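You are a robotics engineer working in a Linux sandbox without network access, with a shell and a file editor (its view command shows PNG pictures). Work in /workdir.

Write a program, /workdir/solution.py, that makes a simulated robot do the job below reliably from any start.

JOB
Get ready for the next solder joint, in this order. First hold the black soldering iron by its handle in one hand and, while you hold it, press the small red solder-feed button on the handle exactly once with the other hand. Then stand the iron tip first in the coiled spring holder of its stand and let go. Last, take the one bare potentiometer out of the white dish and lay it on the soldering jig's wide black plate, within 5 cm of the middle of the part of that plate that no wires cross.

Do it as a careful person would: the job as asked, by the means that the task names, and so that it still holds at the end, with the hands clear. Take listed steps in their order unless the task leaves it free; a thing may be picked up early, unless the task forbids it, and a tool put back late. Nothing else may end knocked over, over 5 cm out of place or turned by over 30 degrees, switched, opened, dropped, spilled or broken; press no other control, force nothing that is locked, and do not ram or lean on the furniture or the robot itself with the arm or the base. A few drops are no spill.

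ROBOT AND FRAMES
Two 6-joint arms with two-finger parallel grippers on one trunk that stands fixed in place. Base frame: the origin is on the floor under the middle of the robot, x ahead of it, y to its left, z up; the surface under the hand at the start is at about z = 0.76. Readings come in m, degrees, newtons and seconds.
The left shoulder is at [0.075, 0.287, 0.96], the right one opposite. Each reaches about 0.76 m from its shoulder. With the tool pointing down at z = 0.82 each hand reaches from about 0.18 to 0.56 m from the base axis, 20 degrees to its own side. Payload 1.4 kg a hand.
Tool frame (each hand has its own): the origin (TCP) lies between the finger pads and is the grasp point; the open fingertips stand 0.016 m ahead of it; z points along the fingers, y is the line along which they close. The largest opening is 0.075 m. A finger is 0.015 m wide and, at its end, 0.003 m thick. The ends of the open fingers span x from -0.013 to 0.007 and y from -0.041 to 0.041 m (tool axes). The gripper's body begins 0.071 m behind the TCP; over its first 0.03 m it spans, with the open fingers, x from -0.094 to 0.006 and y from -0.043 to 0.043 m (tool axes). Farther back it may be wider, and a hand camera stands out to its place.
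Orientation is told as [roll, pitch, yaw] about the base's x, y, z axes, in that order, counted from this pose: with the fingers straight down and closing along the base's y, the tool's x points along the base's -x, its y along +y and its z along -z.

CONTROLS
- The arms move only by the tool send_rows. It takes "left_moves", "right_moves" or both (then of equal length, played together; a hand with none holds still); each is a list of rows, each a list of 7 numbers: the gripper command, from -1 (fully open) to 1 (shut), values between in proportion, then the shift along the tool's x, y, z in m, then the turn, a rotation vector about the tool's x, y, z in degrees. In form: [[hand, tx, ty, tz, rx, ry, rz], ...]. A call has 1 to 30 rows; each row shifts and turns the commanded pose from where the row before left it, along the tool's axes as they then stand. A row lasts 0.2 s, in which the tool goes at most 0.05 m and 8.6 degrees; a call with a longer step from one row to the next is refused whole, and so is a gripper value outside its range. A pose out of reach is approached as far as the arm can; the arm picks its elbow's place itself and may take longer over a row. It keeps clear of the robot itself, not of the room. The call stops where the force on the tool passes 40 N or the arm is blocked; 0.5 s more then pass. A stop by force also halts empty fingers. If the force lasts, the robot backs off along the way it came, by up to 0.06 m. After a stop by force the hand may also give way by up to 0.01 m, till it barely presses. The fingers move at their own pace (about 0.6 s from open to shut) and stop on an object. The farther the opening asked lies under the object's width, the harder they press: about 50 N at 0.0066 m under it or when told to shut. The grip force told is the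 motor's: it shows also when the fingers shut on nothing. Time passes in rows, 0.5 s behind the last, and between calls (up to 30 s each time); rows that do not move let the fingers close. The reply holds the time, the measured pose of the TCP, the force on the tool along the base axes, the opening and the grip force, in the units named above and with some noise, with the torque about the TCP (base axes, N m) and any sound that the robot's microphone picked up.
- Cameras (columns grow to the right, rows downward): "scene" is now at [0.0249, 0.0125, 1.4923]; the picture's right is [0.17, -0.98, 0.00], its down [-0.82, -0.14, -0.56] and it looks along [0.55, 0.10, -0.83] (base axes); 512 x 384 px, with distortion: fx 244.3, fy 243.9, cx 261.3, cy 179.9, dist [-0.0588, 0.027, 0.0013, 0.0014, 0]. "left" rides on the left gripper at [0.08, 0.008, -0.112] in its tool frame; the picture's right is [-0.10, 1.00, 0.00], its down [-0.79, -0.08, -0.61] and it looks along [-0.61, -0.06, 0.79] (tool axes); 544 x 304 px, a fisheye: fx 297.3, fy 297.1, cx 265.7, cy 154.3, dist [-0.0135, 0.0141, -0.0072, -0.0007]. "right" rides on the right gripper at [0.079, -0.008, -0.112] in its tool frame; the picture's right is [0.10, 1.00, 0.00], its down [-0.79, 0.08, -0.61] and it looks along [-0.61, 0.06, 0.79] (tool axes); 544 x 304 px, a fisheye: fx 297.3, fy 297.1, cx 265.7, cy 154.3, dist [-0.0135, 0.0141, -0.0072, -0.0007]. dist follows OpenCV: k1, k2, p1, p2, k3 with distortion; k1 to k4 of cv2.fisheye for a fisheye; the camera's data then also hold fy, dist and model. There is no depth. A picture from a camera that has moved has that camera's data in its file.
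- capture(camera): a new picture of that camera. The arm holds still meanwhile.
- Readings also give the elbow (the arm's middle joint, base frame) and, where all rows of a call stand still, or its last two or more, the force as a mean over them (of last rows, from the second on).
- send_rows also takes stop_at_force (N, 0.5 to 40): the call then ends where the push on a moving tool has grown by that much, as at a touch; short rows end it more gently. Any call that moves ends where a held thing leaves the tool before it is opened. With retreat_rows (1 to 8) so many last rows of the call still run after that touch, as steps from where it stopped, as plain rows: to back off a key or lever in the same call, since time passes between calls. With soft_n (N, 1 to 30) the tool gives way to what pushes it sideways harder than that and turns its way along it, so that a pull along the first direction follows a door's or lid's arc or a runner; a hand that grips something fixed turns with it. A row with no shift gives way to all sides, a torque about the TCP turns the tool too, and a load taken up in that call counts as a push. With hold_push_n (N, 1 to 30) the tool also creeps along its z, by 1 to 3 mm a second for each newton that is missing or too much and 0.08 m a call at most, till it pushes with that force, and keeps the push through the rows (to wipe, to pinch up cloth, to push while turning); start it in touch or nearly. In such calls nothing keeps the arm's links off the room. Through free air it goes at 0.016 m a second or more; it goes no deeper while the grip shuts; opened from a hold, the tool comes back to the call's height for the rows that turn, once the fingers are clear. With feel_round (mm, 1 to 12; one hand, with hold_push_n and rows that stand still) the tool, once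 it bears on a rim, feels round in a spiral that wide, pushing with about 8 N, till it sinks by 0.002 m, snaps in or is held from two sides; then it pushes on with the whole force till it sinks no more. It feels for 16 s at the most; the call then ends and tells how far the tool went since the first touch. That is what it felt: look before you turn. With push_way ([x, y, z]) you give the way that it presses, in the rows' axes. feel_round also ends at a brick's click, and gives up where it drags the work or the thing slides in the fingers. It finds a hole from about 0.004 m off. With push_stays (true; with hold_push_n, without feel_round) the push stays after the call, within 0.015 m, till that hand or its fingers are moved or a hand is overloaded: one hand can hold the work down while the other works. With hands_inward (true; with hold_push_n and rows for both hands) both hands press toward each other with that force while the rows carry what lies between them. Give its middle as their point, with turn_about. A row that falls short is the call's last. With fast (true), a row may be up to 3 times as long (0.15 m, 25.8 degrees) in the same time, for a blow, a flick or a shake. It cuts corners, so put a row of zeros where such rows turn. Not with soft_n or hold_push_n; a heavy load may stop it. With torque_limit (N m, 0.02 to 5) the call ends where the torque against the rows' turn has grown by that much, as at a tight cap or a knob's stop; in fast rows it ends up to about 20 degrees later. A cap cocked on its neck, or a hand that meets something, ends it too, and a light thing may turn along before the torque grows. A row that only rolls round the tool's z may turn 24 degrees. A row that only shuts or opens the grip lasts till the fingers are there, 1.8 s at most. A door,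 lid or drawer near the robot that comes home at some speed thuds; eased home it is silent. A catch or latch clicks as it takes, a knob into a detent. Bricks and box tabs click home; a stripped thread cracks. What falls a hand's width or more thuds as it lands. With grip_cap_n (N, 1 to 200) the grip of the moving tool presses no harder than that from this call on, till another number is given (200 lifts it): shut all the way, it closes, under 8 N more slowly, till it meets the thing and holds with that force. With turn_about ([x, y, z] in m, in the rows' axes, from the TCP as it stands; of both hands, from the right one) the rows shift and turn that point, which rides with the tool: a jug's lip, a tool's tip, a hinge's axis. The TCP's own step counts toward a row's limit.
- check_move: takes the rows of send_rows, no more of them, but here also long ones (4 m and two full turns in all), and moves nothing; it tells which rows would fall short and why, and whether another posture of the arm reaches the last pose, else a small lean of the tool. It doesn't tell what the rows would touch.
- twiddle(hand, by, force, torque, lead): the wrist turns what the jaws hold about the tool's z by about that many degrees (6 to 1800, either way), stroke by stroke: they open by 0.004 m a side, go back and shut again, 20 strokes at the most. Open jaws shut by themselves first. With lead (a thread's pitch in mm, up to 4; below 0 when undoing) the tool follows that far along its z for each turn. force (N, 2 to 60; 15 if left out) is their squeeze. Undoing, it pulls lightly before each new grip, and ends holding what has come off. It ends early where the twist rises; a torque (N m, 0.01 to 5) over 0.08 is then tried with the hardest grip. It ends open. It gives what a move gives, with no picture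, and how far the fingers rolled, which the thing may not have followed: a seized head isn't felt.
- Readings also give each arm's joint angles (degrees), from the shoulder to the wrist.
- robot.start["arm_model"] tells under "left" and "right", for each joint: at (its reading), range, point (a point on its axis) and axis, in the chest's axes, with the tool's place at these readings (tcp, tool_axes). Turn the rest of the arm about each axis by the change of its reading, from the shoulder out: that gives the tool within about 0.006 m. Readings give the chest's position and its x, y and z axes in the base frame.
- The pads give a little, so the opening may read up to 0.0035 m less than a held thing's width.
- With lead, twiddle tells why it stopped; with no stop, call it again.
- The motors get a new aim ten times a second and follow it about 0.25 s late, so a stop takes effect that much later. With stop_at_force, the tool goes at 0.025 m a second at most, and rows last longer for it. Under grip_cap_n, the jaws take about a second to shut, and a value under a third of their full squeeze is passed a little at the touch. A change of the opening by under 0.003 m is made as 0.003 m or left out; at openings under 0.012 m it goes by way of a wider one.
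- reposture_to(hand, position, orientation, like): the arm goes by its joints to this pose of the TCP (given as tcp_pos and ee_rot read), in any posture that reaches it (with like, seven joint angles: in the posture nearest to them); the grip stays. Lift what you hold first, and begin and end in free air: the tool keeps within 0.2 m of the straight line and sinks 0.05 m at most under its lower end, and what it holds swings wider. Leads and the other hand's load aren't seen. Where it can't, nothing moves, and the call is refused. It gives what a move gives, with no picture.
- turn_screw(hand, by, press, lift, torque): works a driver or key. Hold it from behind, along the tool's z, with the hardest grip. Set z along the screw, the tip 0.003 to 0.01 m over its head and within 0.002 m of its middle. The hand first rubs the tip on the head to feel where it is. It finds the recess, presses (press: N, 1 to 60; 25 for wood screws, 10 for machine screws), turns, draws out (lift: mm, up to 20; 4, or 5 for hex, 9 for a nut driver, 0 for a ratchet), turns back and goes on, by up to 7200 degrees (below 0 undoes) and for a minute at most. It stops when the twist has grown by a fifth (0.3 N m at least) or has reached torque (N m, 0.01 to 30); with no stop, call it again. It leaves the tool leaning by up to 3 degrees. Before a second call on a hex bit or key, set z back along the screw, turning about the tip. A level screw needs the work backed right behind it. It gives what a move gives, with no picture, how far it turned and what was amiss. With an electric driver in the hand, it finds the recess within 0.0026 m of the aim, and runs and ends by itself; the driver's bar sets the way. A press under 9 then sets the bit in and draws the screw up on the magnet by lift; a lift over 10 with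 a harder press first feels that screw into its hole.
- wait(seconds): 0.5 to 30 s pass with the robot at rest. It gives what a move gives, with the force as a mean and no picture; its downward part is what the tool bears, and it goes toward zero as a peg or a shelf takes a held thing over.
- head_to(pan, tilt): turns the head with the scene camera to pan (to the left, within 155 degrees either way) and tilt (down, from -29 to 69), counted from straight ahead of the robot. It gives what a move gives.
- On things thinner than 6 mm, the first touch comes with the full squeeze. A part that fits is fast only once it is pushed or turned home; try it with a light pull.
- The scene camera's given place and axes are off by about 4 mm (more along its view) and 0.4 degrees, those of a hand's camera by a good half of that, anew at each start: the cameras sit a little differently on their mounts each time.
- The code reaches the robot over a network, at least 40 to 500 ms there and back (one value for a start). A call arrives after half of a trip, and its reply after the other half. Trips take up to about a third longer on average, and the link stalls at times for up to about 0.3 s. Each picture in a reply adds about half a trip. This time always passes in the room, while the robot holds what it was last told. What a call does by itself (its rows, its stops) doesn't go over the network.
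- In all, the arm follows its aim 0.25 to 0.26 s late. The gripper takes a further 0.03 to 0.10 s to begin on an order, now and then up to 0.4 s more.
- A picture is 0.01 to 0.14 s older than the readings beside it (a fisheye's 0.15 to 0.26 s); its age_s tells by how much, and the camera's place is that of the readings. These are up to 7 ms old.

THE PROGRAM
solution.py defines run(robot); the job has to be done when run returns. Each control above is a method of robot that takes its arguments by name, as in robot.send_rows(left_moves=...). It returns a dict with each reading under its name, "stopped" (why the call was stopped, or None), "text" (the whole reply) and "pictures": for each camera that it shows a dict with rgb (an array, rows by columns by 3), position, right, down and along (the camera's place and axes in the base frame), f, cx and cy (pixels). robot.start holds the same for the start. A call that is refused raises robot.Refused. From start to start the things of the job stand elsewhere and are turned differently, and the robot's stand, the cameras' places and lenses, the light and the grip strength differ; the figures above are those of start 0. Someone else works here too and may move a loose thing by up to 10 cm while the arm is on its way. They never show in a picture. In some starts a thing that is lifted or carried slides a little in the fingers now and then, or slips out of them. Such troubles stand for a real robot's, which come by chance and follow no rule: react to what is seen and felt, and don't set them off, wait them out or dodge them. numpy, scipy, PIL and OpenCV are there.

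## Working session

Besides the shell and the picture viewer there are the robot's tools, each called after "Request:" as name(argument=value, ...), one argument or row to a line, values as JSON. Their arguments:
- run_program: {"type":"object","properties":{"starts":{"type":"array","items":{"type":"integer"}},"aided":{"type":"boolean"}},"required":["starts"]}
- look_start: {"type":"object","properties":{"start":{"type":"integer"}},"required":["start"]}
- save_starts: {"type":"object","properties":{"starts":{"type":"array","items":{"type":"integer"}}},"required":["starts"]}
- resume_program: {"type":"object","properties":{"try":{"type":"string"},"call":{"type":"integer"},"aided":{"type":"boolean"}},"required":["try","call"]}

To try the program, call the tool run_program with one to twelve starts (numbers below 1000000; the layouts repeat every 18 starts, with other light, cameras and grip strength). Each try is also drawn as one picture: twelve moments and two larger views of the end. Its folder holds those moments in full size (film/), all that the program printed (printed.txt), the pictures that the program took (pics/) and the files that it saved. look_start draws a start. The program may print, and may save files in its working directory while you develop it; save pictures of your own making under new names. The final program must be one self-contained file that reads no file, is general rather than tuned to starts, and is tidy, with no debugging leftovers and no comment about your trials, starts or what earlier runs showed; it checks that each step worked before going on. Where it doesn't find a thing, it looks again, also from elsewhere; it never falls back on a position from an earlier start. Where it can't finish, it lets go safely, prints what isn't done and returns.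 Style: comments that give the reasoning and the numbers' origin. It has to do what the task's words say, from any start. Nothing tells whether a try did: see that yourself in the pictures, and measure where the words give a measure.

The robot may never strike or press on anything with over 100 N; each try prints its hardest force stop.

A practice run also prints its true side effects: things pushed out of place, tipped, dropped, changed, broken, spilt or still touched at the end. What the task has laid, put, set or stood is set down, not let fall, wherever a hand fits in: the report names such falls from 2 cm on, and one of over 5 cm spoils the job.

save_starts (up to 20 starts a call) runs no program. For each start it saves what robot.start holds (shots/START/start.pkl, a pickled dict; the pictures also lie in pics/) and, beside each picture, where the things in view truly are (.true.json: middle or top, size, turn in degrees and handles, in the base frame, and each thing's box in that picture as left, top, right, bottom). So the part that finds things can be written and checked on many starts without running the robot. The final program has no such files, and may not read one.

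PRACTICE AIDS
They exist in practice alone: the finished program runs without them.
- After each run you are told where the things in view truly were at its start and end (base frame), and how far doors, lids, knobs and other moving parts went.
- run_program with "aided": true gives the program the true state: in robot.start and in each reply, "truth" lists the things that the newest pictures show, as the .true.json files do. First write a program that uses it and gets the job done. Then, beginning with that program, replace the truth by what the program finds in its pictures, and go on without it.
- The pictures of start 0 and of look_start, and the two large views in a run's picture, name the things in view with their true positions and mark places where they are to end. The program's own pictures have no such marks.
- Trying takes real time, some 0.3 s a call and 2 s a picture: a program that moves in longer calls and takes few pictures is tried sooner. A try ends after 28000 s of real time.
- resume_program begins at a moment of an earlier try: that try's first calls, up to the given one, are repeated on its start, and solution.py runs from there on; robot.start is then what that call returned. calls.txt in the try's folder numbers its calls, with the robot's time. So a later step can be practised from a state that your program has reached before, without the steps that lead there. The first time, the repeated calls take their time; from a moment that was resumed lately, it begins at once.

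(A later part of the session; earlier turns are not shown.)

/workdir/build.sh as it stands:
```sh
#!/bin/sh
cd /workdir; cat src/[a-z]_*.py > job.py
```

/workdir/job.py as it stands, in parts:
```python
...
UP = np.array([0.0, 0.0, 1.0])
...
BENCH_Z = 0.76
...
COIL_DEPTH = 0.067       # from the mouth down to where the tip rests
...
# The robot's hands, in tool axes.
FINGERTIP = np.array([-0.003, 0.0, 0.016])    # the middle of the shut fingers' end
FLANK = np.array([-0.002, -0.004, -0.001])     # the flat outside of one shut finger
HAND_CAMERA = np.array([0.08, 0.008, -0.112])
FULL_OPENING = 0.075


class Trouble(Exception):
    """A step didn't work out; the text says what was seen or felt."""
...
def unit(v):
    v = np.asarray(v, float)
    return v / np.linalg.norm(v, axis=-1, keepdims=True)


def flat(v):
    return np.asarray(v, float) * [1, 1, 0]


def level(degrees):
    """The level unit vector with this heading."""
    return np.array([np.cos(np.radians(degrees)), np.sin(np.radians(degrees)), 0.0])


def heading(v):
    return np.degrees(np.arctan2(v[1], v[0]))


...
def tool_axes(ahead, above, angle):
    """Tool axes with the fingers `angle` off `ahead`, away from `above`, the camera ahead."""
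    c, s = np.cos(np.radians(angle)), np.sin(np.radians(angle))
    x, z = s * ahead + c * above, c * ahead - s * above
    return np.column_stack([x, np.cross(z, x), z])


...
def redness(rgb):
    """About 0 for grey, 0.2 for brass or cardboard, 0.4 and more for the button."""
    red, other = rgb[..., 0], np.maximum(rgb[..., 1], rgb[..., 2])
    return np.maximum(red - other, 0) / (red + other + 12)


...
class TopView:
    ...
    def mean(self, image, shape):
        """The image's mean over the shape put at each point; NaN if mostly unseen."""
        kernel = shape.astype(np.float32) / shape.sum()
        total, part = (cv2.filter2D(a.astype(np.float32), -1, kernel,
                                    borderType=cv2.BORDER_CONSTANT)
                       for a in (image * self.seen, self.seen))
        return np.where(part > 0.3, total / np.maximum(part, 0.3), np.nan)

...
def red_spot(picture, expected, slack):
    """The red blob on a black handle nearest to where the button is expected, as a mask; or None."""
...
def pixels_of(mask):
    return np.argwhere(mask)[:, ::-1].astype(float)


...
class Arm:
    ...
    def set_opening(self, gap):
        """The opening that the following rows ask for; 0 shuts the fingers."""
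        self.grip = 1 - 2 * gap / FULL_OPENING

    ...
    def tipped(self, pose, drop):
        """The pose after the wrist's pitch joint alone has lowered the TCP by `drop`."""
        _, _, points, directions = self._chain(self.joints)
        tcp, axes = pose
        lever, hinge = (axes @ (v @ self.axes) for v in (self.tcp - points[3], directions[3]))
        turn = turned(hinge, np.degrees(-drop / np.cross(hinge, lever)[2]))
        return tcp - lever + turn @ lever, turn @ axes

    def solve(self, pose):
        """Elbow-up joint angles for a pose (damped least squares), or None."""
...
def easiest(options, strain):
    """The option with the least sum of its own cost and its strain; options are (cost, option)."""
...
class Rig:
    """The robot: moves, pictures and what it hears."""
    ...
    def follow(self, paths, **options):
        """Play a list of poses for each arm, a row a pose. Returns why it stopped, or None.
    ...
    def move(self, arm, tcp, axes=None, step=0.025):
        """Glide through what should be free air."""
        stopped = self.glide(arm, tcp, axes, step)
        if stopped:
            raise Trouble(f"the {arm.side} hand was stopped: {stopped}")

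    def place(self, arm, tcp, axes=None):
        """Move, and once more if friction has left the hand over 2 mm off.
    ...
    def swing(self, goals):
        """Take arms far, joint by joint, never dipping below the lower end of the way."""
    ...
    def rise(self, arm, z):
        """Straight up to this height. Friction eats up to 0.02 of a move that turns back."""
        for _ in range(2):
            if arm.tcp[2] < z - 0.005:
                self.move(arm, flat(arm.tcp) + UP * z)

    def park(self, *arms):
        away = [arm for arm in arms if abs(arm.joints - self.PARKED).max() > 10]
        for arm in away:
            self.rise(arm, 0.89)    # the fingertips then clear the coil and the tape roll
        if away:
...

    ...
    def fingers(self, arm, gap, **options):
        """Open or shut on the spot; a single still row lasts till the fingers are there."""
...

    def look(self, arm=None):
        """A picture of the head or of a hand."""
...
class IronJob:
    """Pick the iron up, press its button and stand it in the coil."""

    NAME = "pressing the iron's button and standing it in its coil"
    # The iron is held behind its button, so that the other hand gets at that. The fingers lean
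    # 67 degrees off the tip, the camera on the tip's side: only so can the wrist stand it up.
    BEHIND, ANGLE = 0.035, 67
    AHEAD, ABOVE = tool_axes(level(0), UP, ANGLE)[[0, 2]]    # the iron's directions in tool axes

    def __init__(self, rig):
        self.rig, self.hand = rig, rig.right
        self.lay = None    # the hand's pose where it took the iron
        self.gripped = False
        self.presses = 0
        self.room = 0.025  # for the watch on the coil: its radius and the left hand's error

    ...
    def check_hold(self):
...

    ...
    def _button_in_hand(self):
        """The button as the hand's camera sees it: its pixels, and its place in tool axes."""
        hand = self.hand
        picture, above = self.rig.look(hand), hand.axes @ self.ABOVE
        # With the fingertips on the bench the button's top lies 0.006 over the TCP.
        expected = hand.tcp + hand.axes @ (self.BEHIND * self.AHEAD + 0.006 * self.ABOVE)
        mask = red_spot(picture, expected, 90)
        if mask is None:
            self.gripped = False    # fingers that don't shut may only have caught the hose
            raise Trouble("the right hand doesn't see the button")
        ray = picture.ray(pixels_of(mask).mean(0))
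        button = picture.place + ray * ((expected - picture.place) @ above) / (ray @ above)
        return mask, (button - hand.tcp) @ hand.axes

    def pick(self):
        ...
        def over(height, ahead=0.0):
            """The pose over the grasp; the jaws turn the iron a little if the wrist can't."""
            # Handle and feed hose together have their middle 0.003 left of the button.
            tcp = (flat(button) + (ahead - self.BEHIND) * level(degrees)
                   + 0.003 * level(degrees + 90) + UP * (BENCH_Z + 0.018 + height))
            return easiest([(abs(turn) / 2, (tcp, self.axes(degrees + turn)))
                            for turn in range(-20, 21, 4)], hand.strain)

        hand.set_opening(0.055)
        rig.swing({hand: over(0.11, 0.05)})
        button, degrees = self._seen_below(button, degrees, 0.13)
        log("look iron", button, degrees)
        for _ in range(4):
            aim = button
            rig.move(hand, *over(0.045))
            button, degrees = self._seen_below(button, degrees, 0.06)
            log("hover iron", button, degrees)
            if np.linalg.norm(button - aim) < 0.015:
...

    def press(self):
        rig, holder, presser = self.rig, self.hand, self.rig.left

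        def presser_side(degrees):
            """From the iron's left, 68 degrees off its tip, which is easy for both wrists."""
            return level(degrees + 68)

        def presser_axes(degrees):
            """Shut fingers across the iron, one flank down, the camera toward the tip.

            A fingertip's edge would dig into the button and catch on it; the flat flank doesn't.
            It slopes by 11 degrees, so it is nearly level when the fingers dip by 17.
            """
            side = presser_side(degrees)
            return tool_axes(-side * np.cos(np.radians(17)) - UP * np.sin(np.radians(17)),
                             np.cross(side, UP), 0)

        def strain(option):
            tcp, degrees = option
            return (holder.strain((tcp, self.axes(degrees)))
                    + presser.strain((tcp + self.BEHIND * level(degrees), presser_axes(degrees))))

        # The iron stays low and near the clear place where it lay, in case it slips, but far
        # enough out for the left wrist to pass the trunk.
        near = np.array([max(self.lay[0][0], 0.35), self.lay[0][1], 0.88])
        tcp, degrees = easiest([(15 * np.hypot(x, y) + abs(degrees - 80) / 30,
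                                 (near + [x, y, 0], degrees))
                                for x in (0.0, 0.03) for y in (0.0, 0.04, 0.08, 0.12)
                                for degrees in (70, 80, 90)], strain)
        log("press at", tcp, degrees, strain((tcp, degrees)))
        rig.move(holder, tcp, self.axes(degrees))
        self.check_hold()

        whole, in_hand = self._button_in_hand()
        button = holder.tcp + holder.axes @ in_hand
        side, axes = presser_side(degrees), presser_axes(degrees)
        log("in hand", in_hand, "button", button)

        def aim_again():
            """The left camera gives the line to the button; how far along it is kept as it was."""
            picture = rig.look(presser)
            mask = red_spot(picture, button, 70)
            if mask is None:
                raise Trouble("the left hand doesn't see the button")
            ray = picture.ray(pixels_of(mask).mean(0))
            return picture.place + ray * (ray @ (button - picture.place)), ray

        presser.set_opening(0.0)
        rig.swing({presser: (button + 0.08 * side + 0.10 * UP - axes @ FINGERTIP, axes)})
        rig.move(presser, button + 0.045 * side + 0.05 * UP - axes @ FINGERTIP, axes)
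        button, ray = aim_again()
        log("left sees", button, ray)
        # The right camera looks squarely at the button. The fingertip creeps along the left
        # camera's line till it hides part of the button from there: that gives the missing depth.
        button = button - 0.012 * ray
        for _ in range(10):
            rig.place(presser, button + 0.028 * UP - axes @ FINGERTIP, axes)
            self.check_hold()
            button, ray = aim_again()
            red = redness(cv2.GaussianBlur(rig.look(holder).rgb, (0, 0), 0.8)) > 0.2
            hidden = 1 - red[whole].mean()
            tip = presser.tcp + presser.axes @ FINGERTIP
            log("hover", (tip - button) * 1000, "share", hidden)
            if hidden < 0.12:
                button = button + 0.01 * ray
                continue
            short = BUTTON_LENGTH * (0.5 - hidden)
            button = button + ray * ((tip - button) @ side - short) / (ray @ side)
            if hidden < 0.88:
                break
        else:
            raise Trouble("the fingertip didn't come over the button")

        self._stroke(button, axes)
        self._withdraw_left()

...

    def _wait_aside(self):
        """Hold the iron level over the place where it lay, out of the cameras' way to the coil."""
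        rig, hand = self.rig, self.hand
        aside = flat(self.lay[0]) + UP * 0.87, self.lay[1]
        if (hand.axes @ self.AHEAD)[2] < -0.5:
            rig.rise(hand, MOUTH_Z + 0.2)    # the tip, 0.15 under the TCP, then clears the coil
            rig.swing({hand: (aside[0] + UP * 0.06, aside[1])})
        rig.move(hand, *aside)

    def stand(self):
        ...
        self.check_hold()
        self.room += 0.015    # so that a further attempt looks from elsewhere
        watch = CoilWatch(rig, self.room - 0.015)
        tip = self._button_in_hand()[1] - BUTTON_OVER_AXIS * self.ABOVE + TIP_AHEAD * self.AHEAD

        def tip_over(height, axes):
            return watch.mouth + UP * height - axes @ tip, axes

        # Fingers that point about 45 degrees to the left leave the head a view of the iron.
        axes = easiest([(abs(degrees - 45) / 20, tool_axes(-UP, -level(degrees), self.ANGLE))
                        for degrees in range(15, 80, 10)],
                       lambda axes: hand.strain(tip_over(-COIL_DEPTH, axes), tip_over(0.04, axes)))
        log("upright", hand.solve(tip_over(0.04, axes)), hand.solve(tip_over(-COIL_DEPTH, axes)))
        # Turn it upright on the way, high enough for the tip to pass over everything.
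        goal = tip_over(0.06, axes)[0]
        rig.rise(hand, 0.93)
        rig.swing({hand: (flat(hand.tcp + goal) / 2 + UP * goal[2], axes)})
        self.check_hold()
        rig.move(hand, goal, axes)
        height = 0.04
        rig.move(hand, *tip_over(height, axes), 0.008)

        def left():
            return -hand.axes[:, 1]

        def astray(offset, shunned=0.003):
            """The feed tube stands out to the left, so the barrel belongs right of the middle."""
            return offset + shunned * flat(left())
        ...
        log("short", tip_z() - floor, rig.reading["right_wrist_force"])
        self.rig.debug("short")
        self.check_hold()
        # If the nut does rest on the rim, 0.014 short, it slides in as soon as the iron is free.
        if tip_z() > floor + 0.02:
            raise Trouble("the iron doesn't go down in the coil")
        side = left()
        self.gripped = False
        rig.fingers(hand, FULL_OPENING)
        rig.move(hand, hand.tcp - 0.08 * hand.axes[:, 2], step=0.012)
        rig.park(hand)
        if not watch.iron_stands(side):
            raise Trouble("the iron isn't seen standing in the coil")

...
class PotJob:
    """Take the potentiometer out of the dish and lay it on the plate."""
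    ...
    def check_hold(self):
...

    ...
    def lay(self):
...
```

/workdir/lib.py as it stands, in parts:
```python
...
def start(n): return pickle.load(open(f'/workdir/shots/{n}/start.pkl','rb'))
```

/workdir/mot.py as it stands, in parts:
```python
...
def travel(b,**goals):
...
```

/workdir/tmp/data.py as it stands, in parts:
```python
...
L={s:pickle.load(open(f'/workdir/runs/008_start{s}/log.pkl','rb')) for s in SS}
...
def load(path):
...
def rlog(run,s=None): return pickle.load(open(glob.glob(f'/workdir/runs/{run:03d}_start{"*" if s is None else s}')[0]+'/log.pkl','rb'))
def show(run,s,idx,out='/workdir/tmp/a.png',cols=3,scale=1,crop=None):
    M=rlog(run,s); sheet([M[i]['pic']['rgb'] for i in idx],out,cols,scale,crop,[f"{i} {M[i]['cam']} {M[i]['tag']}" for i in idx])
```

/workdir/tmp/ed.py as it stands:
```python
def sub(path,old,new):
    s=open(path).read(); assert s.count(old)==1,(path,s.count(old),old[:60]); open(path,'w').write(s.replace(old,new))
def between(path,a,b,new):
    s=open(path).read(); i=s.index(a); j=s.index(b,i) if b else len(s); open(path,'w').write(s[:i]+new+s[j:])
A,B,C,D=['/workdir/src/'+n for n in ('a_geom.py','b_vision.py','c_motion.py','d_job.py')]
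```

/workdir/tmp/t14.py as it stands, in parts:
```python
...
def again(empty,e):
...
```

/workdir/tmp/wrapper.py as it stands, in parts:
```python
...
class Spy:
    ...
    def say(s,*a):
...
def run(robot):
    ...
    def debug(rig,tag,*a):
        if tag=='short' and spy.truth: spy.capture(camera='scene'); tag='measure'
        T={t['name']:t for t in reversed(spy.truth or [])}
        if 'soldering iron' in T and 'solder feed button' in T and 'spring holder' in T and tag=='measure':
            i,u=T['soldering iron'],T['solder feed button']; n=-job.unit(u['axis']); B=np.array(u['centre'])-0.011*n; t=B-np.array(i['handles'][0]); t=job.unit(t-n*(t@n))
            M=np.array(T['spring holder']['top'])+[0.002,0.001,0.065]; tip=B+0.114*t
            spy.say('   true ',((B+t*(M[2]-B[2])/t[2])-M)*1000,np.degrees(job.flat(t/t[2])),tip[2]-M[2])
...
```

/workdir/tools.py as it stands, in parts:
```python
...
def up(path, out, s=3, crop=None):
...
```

```bash
cd /workdir && mkdir -p tmp/old && cp -r src tmp/old/src_ctx7 && cd tmp && cat > p1.py <<'EOF'
from ed import *
sub(A,'''FINGERTIP = np.array([-0.003, 0.0, 0.016])    # the middle of the shut fingers' end
FLANK = np.array([-0.002, -0.004, -0.001])     # the flat outside of one shut finger
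HAND_CAMERA = np.array([0.08, 0.008, -0.112])
FULL_OPENING = 0.075
''','''FULL_OPENING = 0.075
FINGERTIP = np.array([-0.003, 0.0, 0.016])    # the middle of the shut fingers' end
HAND_CAMERA = np.array([0.08, 0.008, -0.112])
''')
between(D,'''    # The iron is held behind its button, so''','''    AHEAD, ABOVE =''','''    # The iron is held behind its button, so that the other hand gets at that, and with the
    # camera on the tip's side: only so can the wrist stand it up. The fingers stand 80 degrees
    # off the tip. With less, the cables catch behind the fingers' wide roots; with more, the
    # camera hangs as low as the tape roll beside the stand.
    BEHIND, ANGLE = 0.045, 80
''')
sub(D,'''top lies 0.006 over the TCP.
        expected = hand.tcp + hand.axes @ (self.BEHIND * self.AHEAD + 0.006 * self.ABOVE)''','''top lies 0.007 over the TCP.
        expected = hand.tcp + hand.axes @ (self.BEHIND * self.AHEAD + 0.007 * self.ABOVE)''')
sub(D,'UP * (BENCH_Z + 0.018 + height)','UP * (BENCH_Z + 0.017 + height)')
sub(D,'over(0.11, 0.05)','over(0.11, 0.08)')
between(D,'    def press(self):','    def _wait_aside(self):','''    def press(self):
        """Press with the inner face of one finger, while the other hangs free under the iron.

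        That face is flat. A fingertip's edge or a finger's ribbed outside would catch on the
        button and let it spring back for a second click.
        """
        rig, holder, presser = self.rig, self.hand, self.rig.left
        fingertip = FINGERTIP + [0, FULL_OPENING / 2, 0]    # of the upper finger

        def presser_axes(degrees):
            """Level fingers from the iron's left, 68 degrees off its tip: easy for both wrists."""
            return tool_axes(-level(degrees + 68), level(degrees - 22), 0)

        def strain(option):
            tcp, degrees = option
            beside = tcp + self.BEHIND * level(degrees) - 0.03 * UP
            return (holder.strain((tcp, self.axes(degrees)))
                    + presser.strain((beside, presser_axes(degrees))))

        # The iron stays near the clear place where it lay, in case it slips, but far enough out
        # for the left wrist to pass the trunk. The left hand reaches 0.11 under the button.
        near = np.array([max(self.lay[0][0], 0.35), self.lay[0][1], 0.92])
        tcp, degrees = easiest([(15 * np.hypot(x, y) + abs(degrees - 80) / 30,
                                 (near + [x, y, 0], degrees))
                                for x in (0.0, 0.03) for y in (0.0, 0.04, 0.08, 0.12)
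                                for degrees in (70, 80, 90)], strain)
        log("press at", tcp, degrees, strain((tcp, degrees)))
        rig.move(holder, tcp, self.axes(degrees))
        self.check_hold()

        whole, in_hand = self._button_in_hand()
        button = holder.tcp + holder.axes @ in_hand
        axes = presser_axes(degrees)
        inward = axes[:, 2]
        log("in hand", in_hand, "button", button)

        def over(button):
            """The upper fingertip 0.026 over the button leaves the lower as far under the iron."""
            return button + 0.026 * UP - axes @ fingertip

        def aim_again():
            """The left camera gives the line to the button; how far along it is kept as it was."""
            picture = rig.look(presser)
            mask = red_spot(picture, button, 70)
            if mask is None:
                raise Trouble("the left hand doesn't see the button")
            ray = picture.ray(pixels_of(mask).mean(0))
            return picture.place + ray * (ray @ (button - picture.place)), ray

        presser.set_opening(FULL_OPENING)
        rig.swing({presser: (over(button) - 0.11 * inward + 0.04 * UP, axes)})
        rig.move(presser, over(button) - 0.055 * inward + 0.01 * UP, axes)
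        button, ray = aim_again()
        log("left sees", button, ray)
        # The right camera looks squarely at the button. The fingertip creeps along the left
        # camera's line till it hides part of the button from there: that gives the missing depth.
        button, was_short = button - 0.008 * ray, False
        for _ in range(10):
            rig.place(presser, over(button), axes)
            self.check_hold()
            button, ray = aim_again()
            red = redness(cv2.GaussianBlur(rig.look(holder).rgb, (0, 0), 0.8)) > 0.2
            hidden = 1 - red[whole].mean()
            tip = presser.tcp + presser.axes @ fingertip
            log("hover", (tip - button) * 1000, "share", hidden)
            if hidden < 0.12:
                button, was_short = button + 0.009 * ray, True
                continue
            # The slanting fingertip hides the button's 0.008 of width within 0.012 of travel.
            past = 0.012 * (hidden - 0.5)
            button = button + ray * ((tip - button) @ inward - past) / (ray @ inward)
            if hidden < 0.88 or was_short:
                break
        else:
            raise Trouble("the fingertip didn't come over the button")

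        # The finger widens from its end, and a wide part would rest on the handle, which the
        # pressed button tops by only 0.0015. The button's red is seen 0.002 under its top.
        self._stroke((button + 0.002 * UP - axes @ (fingertip - [0.002, 0, 0.011]), axes))
        self._withdraw_left()

    def _stroke(self, touch):
        """One press from the pose where finger meets button, by the wrist's pitch joint alone.

        A wrist that is pushed back by the button gives way in jerks, and the button springs out
        and clicks again. A wrist that does the pushing is kept from going back by its friction.
        """
        rig, presser = self.rig, self.rig.left
        heard = rig.clicks
        rig.place(presser, *presser.tipped(touch, -0.02))
        self.check_hold()
        # The button is at its stop when the wrist is told 0.012 past the touch; the rest is for
        # play and error. At 0.014 m/s the hand doesn't bounce off it.
        drop = presser.tcp[2] - touch[0][2] + 0.026
        log("stroke", touch[0], drop)
        rig.tip(presser, drop, 16)
        if rig.clicks == heard:
            rig.tip(presser, 0.012, 5)
            drop += 0.012
        rig.tip(presser, -drop, 5)
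        self.presses = rig.clicks - heard
        log("clicks", self.presses)
        if not self.presses:
            raise Trouble("the button didn't click")

    def _withdraw_left(self):
        left = self.rig.left
        if abs(left.joints - self.rig.PARKED).max() > 10:
            self.rig.move(left, left.tcp - 0.08 * unit(flat(left.axes[:, 2])))
            self.rig.park(left)

''')
sub(D,'MOUTH_Z + 0.2)    # the tip, 0.15 under','MOUTH_Z + 0.21)    # the tip, 0.16 under')
between(D,'        # Fingers that point about 45 degrees','        rig.move(hand, goal, axes)\n','''        def upright(degrees):
            return tool_axes(-UP, -level(degrees), self.ANGLE)

        # Fingers that point 55 degrees off the head's line of sight leave it a view of the iron.
        axes = easiest([(abs(off - 55) / 20, upright(heading(watch.mouth - rig.head) + off))
                        for off in range(35, 90, 10)],
                       lambda axes: hand.strain(tip_over(-COIL_DEPTH, axes), tip_over(0.04, axes)))
        log("upright", hand.solve(tip_over(0.04, axes)), hand.solve(tip_over(-COIL_DEPTH, axes)))
        # Turn it upright on the way, high enough for the tip to pass over everything. The cables
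        # trail back to the right; with the fingers pointing ahead they fall beside the hand.
        goal = tip_over(0.06, axes)[0]
        rig.rise(hand, 0.93)
        rig.swing({hand: (flat(hand.tcp + goal) / 2 + UP * goal[2], upright(-5))})
        self.check_hold()
''')
sub(D,'''        rig.fingers(hand, FULL_OPENING)
        rig.move(hand, hand.tcp - 0.08 * hand.axes[:, 2], step=0.012)
        rig.park(hand)
''','''        # Opened wider, a finger would get under the cables' arch. The hand backs out and rises
        # on the trunk's side before it swings over them.
        rig.fingers(hand, 0.045)
        self.rig.debug("opened")
        rig.move(hand, hand.tcp - 0.08 * hand.axes[:, 2], step=0.012)
        self.rig.debug("backed")
        rig.move(hand, hand.tcp + [-0.05, 0, 0.06])
        rig.park(hand)
''')
EOF
python p1.py && cd .. && ./build.sh && cat > tmp/lab.py <<'EOF'

# press lab: appended to the wrapper
_run=run
from job import *
run=_run
class Lab(IronJob):
    def _stroke(self, touch0):
        rig, presser, holder = self.rig, self.rig.left, self.hand; axes=touch0[1]
        rng=np.random.default_rng(int(touch0[0][0]*1e5)); rel=(touch0[0]-holder.tcp)@holder.axes; home=holder.tcp,holder.axes
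        job.log('joints',presser.joints,holder.joints)
        N=7
        for k in range(N):
            off=np.zeros(2) if k==0 else rng.uniform(-0.004,0.004,2)+[0,0.001]
            touch=holder.tcp+holder.axes@rel+off[0]*axes[:,0]+off[1]*unit(flat(axes[:,2])),axes
            c0=rig.clicks
            rig.place(presser, *presser.tipped(touch, -0.02)); self.check_hold()
            drop = presser.tcp[2] - touch[0][2] + 0.026; z0=holder.tcp; c1=rig.clicks
            rig.tip(presser, drop, 16); c2=rig.clicks; z1=holder.tcp; l1=presser.tcp
            r=rig.robot.capture(camera='right'); now=[t['now'] for t in r['truth'] if t['name']=='solder feed button']
            if k==0: r=rig.robot.capture(camera='left'); now+=[t['now'] for t in r['truth'] if t['name']=='solder feed button']
            rig.tip(presser, -drop, 5); c3=rig.clicks
            job.log('stroke',(off*1000).round(1),'clicks',c1-c0,c2-c1,c3-c2,now,'right',((z1-z0)*1000).round(1),'left',((l1-touch[0])*1000).round(1),round(drop*1000),'after',round((presser.tcp-touch[0])[2]*1000))
            if k<N-1:
                d=rng.uniform(-0.008,0.008,3)*[1,1,0]
                rig.follow({holder:[(home[0]+d-0.010*UP,home[1])]*2+[(home[0]+d/2-0.006*UP,home[1]),(home[0]-0.002*UP,home[1])]})
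        self.presses=1
job.IronJob=Lab
job.PotJob.attempt=lambda self: None
EOF
python - <<'EOF'
import sys; sys.path.insert(0,'/workdir/tmp')
from ed import *
sub('/workdir/tmp/wrapper.py',"        T={t['name']:t for t in reversed(spy.truth or [])}\n","""        if tag in('opened','backed') and spy.truth:
            spy.capture(camera='right'); T={t['name']:t for t in reversed(spy.truth)}
            spy.say(tag,rig.right.tcp,[T[n].get('centre',T[n].get('top')) for n in ('soldering iron','spring holder') if n in T])
        T={t['name']:t for t in reversed(spy.truth or [])}
""")
EOF
cat tmp/wrapper.py tmp/lab.py > solution.py && python -c "import solution" && cd tmp && cat > chk.py <<'EOF'
from data import *
import pickle
class R: pass
r=R(); r.start=pickle.load(open('/workdir/shots/0/start.pkl','rb')); rig=Rig(r); L=rig.left; H=rig.right; J=IronJob(rig)
f=lambda a,p:(None if a.solve(p) is None else a.solve(p).round().astype(int).tolist())
pa=lambda degrees: tool_axes(-level(degrees + 68), level(degrees - 22), 0)
def strain(option):
    tcp, degrees = option
    beside = tcp + J.BEHIND * level(degrees) - 0.03 * UP
    return H.strain((tcp, J.axes(degrees)))+L.strain((beside, pa(degrees)))
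for s in range(18):
    t=T(s); lay=t['btn']-J.BEHIND*level(t['yaw'])
    near = np.array([max(lay[0], 0.35), lay[1], 0.92])
    tcp, degrees = easiest([(15 * np.hypot(x, y) + abs(degrees - 80) / 30,(near + [x, y, 0], degrees)) for x in (0.0, 0.03) for y in (0.0, 0.04, 0.08, 0.12) for degrees in (70, 80, 90)], strain)
    b=tcp+J.BEHIND*level(degrees)-0.03*UP; a=pa(degrees)
    print(s,lay[:2].round(2),tcp.round(2),degrees,round(strain((tcp,degrees)),2),f(H,(tcp,J.axes(degrees))),f(L,(b,a)),f(L,(b-0.125*a[:,2]+0.066*UP,a)),'lookpose',f(H,(flat(lay)+0.08*level(t['yaw'])+UP*0.887,J.axes(t['yaw']))), a[:,1])
EOF
python chk.py
```

```text
0 [ 0.37 -0.25] [ 0.37 -0.25  0.92] 80 0.0 [-4, 7, 113, 59, 80, 96] [72, 61, 95, -66, 130, -90] [83, 38, 123, -71, 141, -90] lookpose [10, 13, 114, 54, 80, 84] [ 0. -0.  1.]
1 [ 0.28 -0.36] [ 0.35 -0.36  0.92] 70 0.11 [-25, 7, 113, 61, 80, 85] [74, 74, 64, -48, 122, -90] [83, 46, 105, -61, 131, -90] lookpose [-12, -4, 133, 55, 81, 65] [ 0. -0.  1.]
2 [ 0.3  -0.34] [ 0.35 -0.34  0.92] 70 0.0 [-23, 6, 115, 60, 80, 87] [74, 71, 70, -51, 122, -90] [82, 45, 109, -63, 130, -90] lookpose [-8, -2, 131, 48, 80, 106] [ 0. -0.  1.]
3 [ 0.36 -0.31] [ 0.36 -0.31  0.92] 80 0.0 [-15, 9, 111, 61, 80, 84] [74, 70, 74, -54, 132, -90] [85, 46, 106, -62, 143, -90] lookpose [0, 12, 115, 56, 81, 67] [ 0. -0.  1.]
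4 [ 0.44 -0.28] [ 0.44 -0.28  0.92] 80 0.0 [-7, 23, 93, 64, 80, 93] [65, 69, 76, -55, 123, -90] [74, 43, 113, -65, 132, -90] lookpose [5, 27, 94, 61, 80, 75] [ 0. -0.  1.]
5 [ 0.46 -0.3 ] [ 0.46 -0.3   0.92] 80 0.17 [-10, 28, 86, 66, 80, 90] [64, 74, 63, -48, 122, -90] [73, 47, 104, -61, 131, -90] lookpose [1, 31, 88, 63, 80, 76] [ 0. -0.  1.]
6 [ 0.28 -0.36] [ 0.35 -0.32  0.92] 80 0.0 [-18, 7, 113, 61, 80, 82] [76, 71, 71, -52, 134, -90] [87, 47, 104, -61, 145, -90] lookpose [-13, -4, 132, 50, 80, 97] [ 0. -0.  1.]
7 [ 0.43 -0.23] [ 0.43 -0.23  0.92] 80 0.0 [-1, 20, 97, 61, 80, 100] [64, 62, 93, -64, 122, -90] [74, 37, 125, -72, 132, -90] lookpose [12, 27, 95, 58, 80, 90] [ 0. -0.  1.]
8 [ 0.37 -0.34] [ 0.37 -0.34  0.92] 70 0.0 [-21, 10, 110, 60, 80, 89] [71, 73, 67, -50, 119, -90] [79, 45, 108, -63, 127, -90] lookpose [-6, 14, 112, 55, 80, 77] [ 0. -0.  1.]
9 [ 0.38 -0.3 ] [ 0.38 -0.3   0.92] 80 0.0 [-13, 11, 108, 61, 80, 87] [72, 69, 76, -55, 130, -90] [83, 45, 109, -63, 141, -90] lookpose [1, 14, 113, 52, 80, 95] [ 0. -0.  1.]
10 [ 0.29 -0.29] [ 0.35 -0.29  0.92] 80 0.0 [-13, 5, 115, 60, 80, 87] [75, 66, 83, -59, 133, -90] [86, 43, 112, -65, 144, -90] lookpose [4, -3, 132, 48, 80, 108] [ 0. -0.  1.]
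11 [ 0.31 -0.21] [ 0.35 -0.21  0.92] 80 0.0 [4, 3, 118, 57, 80, 104] [72, 56, 108, -74, 130, -90] [86, 33, 134, -77, 144, -90] lookpose [22, 3, 126, 50, 80, 97] [ 0. -0.  1.]
12 [ 0.27 -0.24] [ 0.35 -0.24  0.92] 80 0.0 [-3, 3, 118, 58, 80, 97] [73, 59, 99, -68, 131, -90] [86, 37, 126, -73, 144, -90] lookpose [17, -8, 136, 48, 81, 111] [ 0. -0.  1.]
13 [ 0.24 -0.29] [ 0.35 -0.29  0.92] 80 0.0 [-13, 5, 115, 60, 80, 87] [75, 66, 82, -58, 133, -90] [86, 43, 112, -65, 144, -90] lookpose [5, -17, 143, 54, 80, 89] [ 0. -0.  1.]
14 [ 0.42 -0.24] [ 0.42 -0.24  0.92] 80 0.0 [-2, 17, 101, 61, 80, 98] [66, 62, 92, -64, 124, -90] [76, 38, 124, -71, 134, -90] lookpose [11, 24, 100, 58, 80, 82] [ 0. -0.  1.]
15 [ 0.38 -0.27] [ 0.38 -0.27  0.92] 80 0.0 [-7, 10, 110, 60, 80, 93] [71, 64, 88, -62, 129, -90] [82, 40, 119, -69, 140, -90] lookpose [7, 15, 111, 54, 80, 88] [ 0. -0.  1.]
16 [ 0.42 -0.24] [ 0.42 -0.24  0.92] 80 0.0 [-2, 17, 100, 61, 80, 98] [66, 62, 92, -64, 124, -90] [76, 38, 124, -71, 134, -90] lookpose [11, 24, 100, 58, 80, 80] [ 0. -0.  1.]
17 [ 0.29 -0.32] [ 0.35 -0.32  0.92] 80 0.0 [-19, 7, 113, 61, 80, 81] [76, 72, 70, -51, 134, -90] [87, 48, 102, -60, 145, -90] lookpose [-4, -5, 133, 47, 81, 114] [ 0. -0.  1.]
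```

Request:
run_program(
  starts=[47,52,25,39,43,5,44,41,22,32,37,50],
  aided=true,
)

```text
start 47: the program ran to its end; ended at 239 s after 169 calls; force stops 0; side effects: none; picture: runs/033_start47/film.png
truly, at the start (base frame, m): soldering iron middle [0.29, -0.169, 0.771], turned 105.0 degrees; solder feed button middle [0.294, -0.168, 0.782], slid to -0.0 (shut 0.0, open 0.002); spring holder top [0.514, -0.066, 0.777], turned -90.0 degrees; jig-held potentiometer middle [0.47, 0.336, 0.773], turned -90.0 degrees; black jig plate top [0.33, 0.145, 0.779], turned -95.0 degrees; short paper sheet middle [0.337, -0.108, 0.76], its own corners [[0.261, -0.026, 0.76], [0.247, -0.166, 0.761], [0.411, -0.184, 0.76], [0.429, -0.056, 0.76]], 100% lying open; jig-held potentiometer middle [0.295, 0.098, 0.772], turned -95.0 degrees; jig-held potentiometer middle [0.311, 0.096, 0.772], turned -95.0 degrees; lead plug middle [0.327, 0.206, 0.763], turned to -0.1 degrees (shut 0.0, open 100.0); jig-held potentiometer middle [0.326, 0.095, 0.772], turned -95.0 degrees; packing tape roll middle [0.463, -0.174, 0.797], turned -90.0 degrees; potentiometer shaft middle [0.294, 0.086, 0.77], turned to 150.0 degrees (shut 0.0, open 300.0); pen cap middle [0.407, -0.102, 0.763], turned 94.0 degrees; jig-held potentiometer middle [0.342, 0.094, 0.772], turned -95.0 degrees; potentiometer shaft middle [0.31, 0.084, 0.77], turned to 150.0 degrees (shut 0.0, open 300.0); potentiometer shaft middle [0.325, 0.083, 0.77], turned to 150.0 degrees (shut 0.0, open 300.0)
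truly, at the end (base frame, m): soldering iron middle [0.53, -0.064, 0.887], turned -175.0 degrees; spring holder top [0.514, -0.066, 0.777], turned -90.0 degrees; black jig plate top [0.33, 0.145, 0.779], turned -95.0 degrees; tip sponge middle [0.486, -0.017, 0.769]; rubber band middle [0.499, 0.069, 0.761]; potentiometer shaft middle [0.45, 0.073, 0.771], turned to 150.0 degrees (shut 0.0, open 300.0); rubber band middle [0.493, 0.073, 0.762]; iron stand middle [0.513, -0.045, 0.804], turned -132.0 degrees; wired potentiometer middle [0.451, 0.085, 0.772], turned -95.0 degrees; potentiometer shaft middle [0.434, 0.074, 0.771], turned to 150.0 degrees (shut 0.0, open 300.0); wired potentiometer middle [0.435, 0.086, 0.772], turned -95.0 degrees; lead wire middle [0.451, 0.119, 0.78], turned to -0.0 degrees (shut 0.0, open 100.0); potentiometer shaft middle [0.419, 0.075, 0.771], turned to 150.0 degrees (shut 0.0, open 300.0); lead wire middle [0.435, 0.12, 0.78], turned to -0.7 degrees (shut 0.0, open 100.0); wired potentiometer middle [0.42, 0.088, 0.772], turned -95.0 degrees; potentiometer shaft middle [0.563, 0.122, 0.778], turned to 150.0 degrees (shut 0.0, open 300.0)
truly, parts that move: solder feed button slides from 0 (shut) to 2 (open) mm: -0 at the start, -0 to 2 on the way, -0 at the end; lead plug turns from 0 (shut) to 100 (open) degrees: -0.1 at the start, -0.1 to 0 on the way, 0 at the end; potentiometer shaft turns from 0 (shut) to 300 (open) degrees: 150 at the start, 150 to 150 on the way, 150 at the end; potentiometer shaft turns from 0 (shut) to 300 (open) degrees: 150 at the start, 150 to 150 on the way, 150 at the end; potentiometer shaft turns from 0 (shut) to 300 (open) degrees: 150 at the start, 150 to 150 on the way, 150 at the end; lead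 plug turns from 0 (shut) to 100 (open) degrees: 0 at the start, 0 to 0 on the way, 0 at the end; lead plug turns from 0 (shut) to 100 (open) degrees: -0 at the start, -0 to -0 on the way, -0 at the end; lead plug turns from 0 (shut) to 100 (open) degrees: -0 at the start, -0 to -0 on the way, -0 at the end

start 52: the program ran to its end; ended at 177 s after 136 calls; force stops 0; side effects: none; picture: runs/033_start52/film.png
truly, at the start (base frame, m): soldering iron middle [0.398, -0.2, 0.771], turned 111.0 degrees; solder feed button middle [0.402, -0.198, 0.782], slid to -0.0 (shut 0.0, open 0.002); spring holder top [0.614, -0.116, 0.777], turned -90.0 degrees; jig-held potentiometer middle [0.57, 0.286, 0.773], turned -90.0 degrees; black jig plate top [0.43, 0.095, 0.779], turned -95.0 degrees; jig-held potentiometer middle [0.395, 0.048, 0.772], turned -95.0 degrees; potentiometer shaft middle [0.394, 0.036, 0.77], turned to 150.0 degrees (shut 0.0, open 300.0); short paper sheet middle [0.437, -0.158, 0.76], its own corners [[0.361, -0.076, 0.76], [0.347, -0.216, 0.761], [0.511, -0.234, 0.76], [0.529, -0.106, 0.76]], 100% lying open; jig-held potentiometer middle [0.411, 0.046, 0.772], turned -95.0 degrees; potentiometer shaft middle [0.41, 0.034, 0.77], turned to 150.0 degrees (shut 0.0, open 300.0); jig-held potentiometer middle [0.426, 0.045, 0.772], turned -95.0 degrees; potentiometer shaft middle [0.425, 0.033, 0.77], turned to 150.0 degrees (shut 0.0, open 300.0); lead plug middle [0.427, 0.156, 0.763], turned to -0.1 degrees (shut 0.0, open 100.0); jig-held potentiometer middle [0.442, 0.044, 0.772], turned -95.0 degrees; potentiometer shaft middle [0.441, 0.031, 0.77], turned to 150.0 degrees (shut 0.0, open 300.0); jig-held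 potentiometer middle [0.457, 0.042, 0.772], turned -95.0 degrees
truly, at the end (base frame, m): soldering iron middle [0.628, -0.112, 0.887], turned -171.0 degrees; spring holder top [0.614, -0.116, 0.776], turned -90.0 degrees; black jig plate top [0.43, 0.095, 0.779], turned -95.0 degrees; lead wire middle [0.519, 0.071, 0.78], turned to -0.7 degrees (shut 0.0, open 100.0); lead wire middle [0.535, 0.07, 0.78], turned to -0.7 degrees (shut 0.0, open 100.0); lead wire middle [0.505, 0.072, 0.78], turned to -0.7 degrees (shut 0.0, open 100.0); lead wire middle [0.551, 0.069, 0.78], turned to -0.1 degrees (shut 0.0, open 100.0); wired potentiometer middle [0.52, 0.038, 0.772], turned -95.0 degrees; wired potentiometer middle [0.504, 0.039, 0.772], turned -95.0 degrees; wired potentiometer middle [0.535, 0.036, 0.772], turned -95.0 degrees; potentiometer shaft middle [0.519, 0.025, 0.771], turned to 150.0 degrees (shut 0.0, open 300.0); potentiometer shaft middle [0.503, 0.027, 0.771], turned to 150.0 degrees (shut 0.0, open 300.0); potentiometer shaft middle [0.534, 0.024, 0.771], turned to 150.0 degrees (shut 0.0, open 300.0); jig-held potentiometer middle [0.489, 0.04, 0.772], turned -95.0 degrees; wired potentiometer middle [0.551, 0.035, 0.772], turned -95.0 degrees; potentiometer shaft middle [0.55, 0.022, 0.771], turned to 150.0 degrees (shut 0.0, open 300.0)
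truly, parts that move: solder feed button slides from 0 (shut) to 2 (open) mm: -0 at the start, -0 to 2 on the way, -0 at the end; potentiometer shaft turns from 0 (shut) to 300 (open) degrees: 150 at the start, 150 to 150 on the way, 150 at the end; potentiometer shaft turns from 0 (shut) to 300 (open) degrees: 150 at the start, 150 to 150 on the way, 150 at the end; potentiometer shaft turns from 0 (shut) to 300 (open) degrees: 150 at the start, 150 to 150 on the way, 150 at the end; lead plug turns from 0 (shut) to 100 (open) degrees: -0.1 at the start, -0.1 to -0 on the way, -0 at the end; potentiometer shaft turns from 0 (shut) to 300 (open) degrees: 150 at the start, 150 to 150 on the way, 150 at the end; lead plug turns from 0 (shut) to 100 (open) degrees: -0 at the start, -0 to -0 on the way, -0 at the end; lead plug turns from 0 (shut) to 100 (open) degrees: -0 at the start, -0 to -0 on the way, -0 at the end

start 25: the program ran to its end; ended at 348 s after 232 calls; force stops 0; side effects: none; picture: runs/033_start25/film.png
truly, at the start (base frame, m): soldering iron middle [0.418, -0.19, 0.771], turned 102.0 degrees; solder feed button middle [0.422, -0.188, 0.782], slid to -0.0 (shut 0.0, open 0.002); spring holder top [0.614, -0.116, 0.777], turned -90.0 degrees; jig-held potentiometer middle [0.57, 0.286, 0.773], turned -90.0 degrees; black jig plate top [0.43, 0.095, 0.779], turned -95.0 degrees; jig-held potentiometer middle [0.395, 0.048, 0.772], turned -95.0 degrees; jig-held potentiometer middle [0.411, 0.046, 0.772], turned -95.0 degrees; lead plug middle [0.427, 0.156, 0.763], turned to -0.1 degrees (shut 0.0, open 100.0); jig-held potentiometer middle [0.426, 0.045, 0.772], turned -95.0 degrees; jig-held potentiometer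 middle [0.442, 0.044, 0.772], turned -95.0 degrees; jig-held potentiometer middle [0.457, 0.042, 0.772], turned -95.0 degrees; soldering jig middle [0.469, 0.046, 0.77], turned -95.0 degrees; jig-held potentiometer middle [0.473, 0.041, 0.772], turned -95.0 degrees; lead plug middle [0.507, 0.164, 0.778], turned to 0.0 degrees (shut 0.0, open 100.0); lead wire middle [0.505, 0.072, 0.78], turned to -0.7 degrees (shut 0.0, open 100.0); jig-held potentiometer middle [0.489, 0.04, 0.772], turned -95.0 degrees
truly, at the end (base frame, m): soldering iron middle [0.628, -0.116, 0.886], turned -164.0 degrees; solder feed button middle [0.616, -0.114, 0.889], slid to -0.0 (shut 0.0, open 0.002); spring holder top [0.613, -0.121, 0.777], turned -87.0 degrees; black jig plate top [0.431, 0.096, 0.779], turned -95.0 degrees; lead wire middle [0.536, 0.071, 0.78], turned to -1.3 degrees (shut 0.0, open 100.0); lead wire middle [0.519, 0.072, 0.78], turned to -1.2 degrees (shut 0.0, open 100.0); lead wire middle [0.551, 0.07, 0.781], turned to -0.5 degrees (shut 0.0, open 100.0); lead wire middle [0.506, 0.073, 0.78], turned to -1.2 degrees (shut 0.0, open 100.0); lead wire middle [0.535, 0.105, 0.78], turned to 0.0 degrees (shut 0.0, open 100.0); lead wire middle [0.523, 0.107, 0.78], turned to 0.0 degrees (shut 0.0, open 100.0); lead wire middle [0.551, 0.106, 0.781], turned to -0.0 degrees (shut 0.0, open 100.0); wired potentiometer middle [0.536, 0.037, 0.772], turned -95.0 degrees; wired potentiometer middle [0.521, 0.038, 0.772], turned -95.0 degrees; lead wire middle [0.505, 0.107, 0.78], turned to -0.0 degrees (shut 0.0, open 100.0); wired potentiometer middle [0.552, 0.036, 0.772], turned -95.0 degrees; wired potentiometer middle [0.505, 0.04, 0.772], turned -95.0 degrees
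truly, parts that move: solder feed button slides from 0 (shut) to 2 (open) mm: -0 at the start, -0 to 2 on the way, -0 at the end; lead plug turns from 0 (shut) to 100 (open) degrees: -0.1 at the start, -0.1 to -0.1 on the way, -0.1 at the end; lead plug turns from 0 (shut) to 100 (open) degrees: 0 at the start, 0 to 0 on the way, 0 at the end; lead wire turns from 0 (shut) to 100 (open) degrees: -0.7 at the start, -0.7 to -0.7 on the way, -0.7 at the end; lead plug turns from 0 (shut) to 100 (open) degrees: -0 at the start, -0 to -0 on the way, -0 at the end; lead plug turns from 0 (shut) to 100 (open) degrees: 0 at the start, 0 to 0 on the way, 0 at the end; lead plug turns from 0 (shut) to 100 (open) degrees: -0 at the start, -0 to -0 on the way, -0 at the end; lead wire turns from 0 (shut) to 100 (open) degrees: 0 at the start, 0 to 0 on the way, 0 at the end

start 39: the program ran to its end; ended at 154 s after 141 calls; force stops 0; side effects: none; picture: runs/033_start39/film.png
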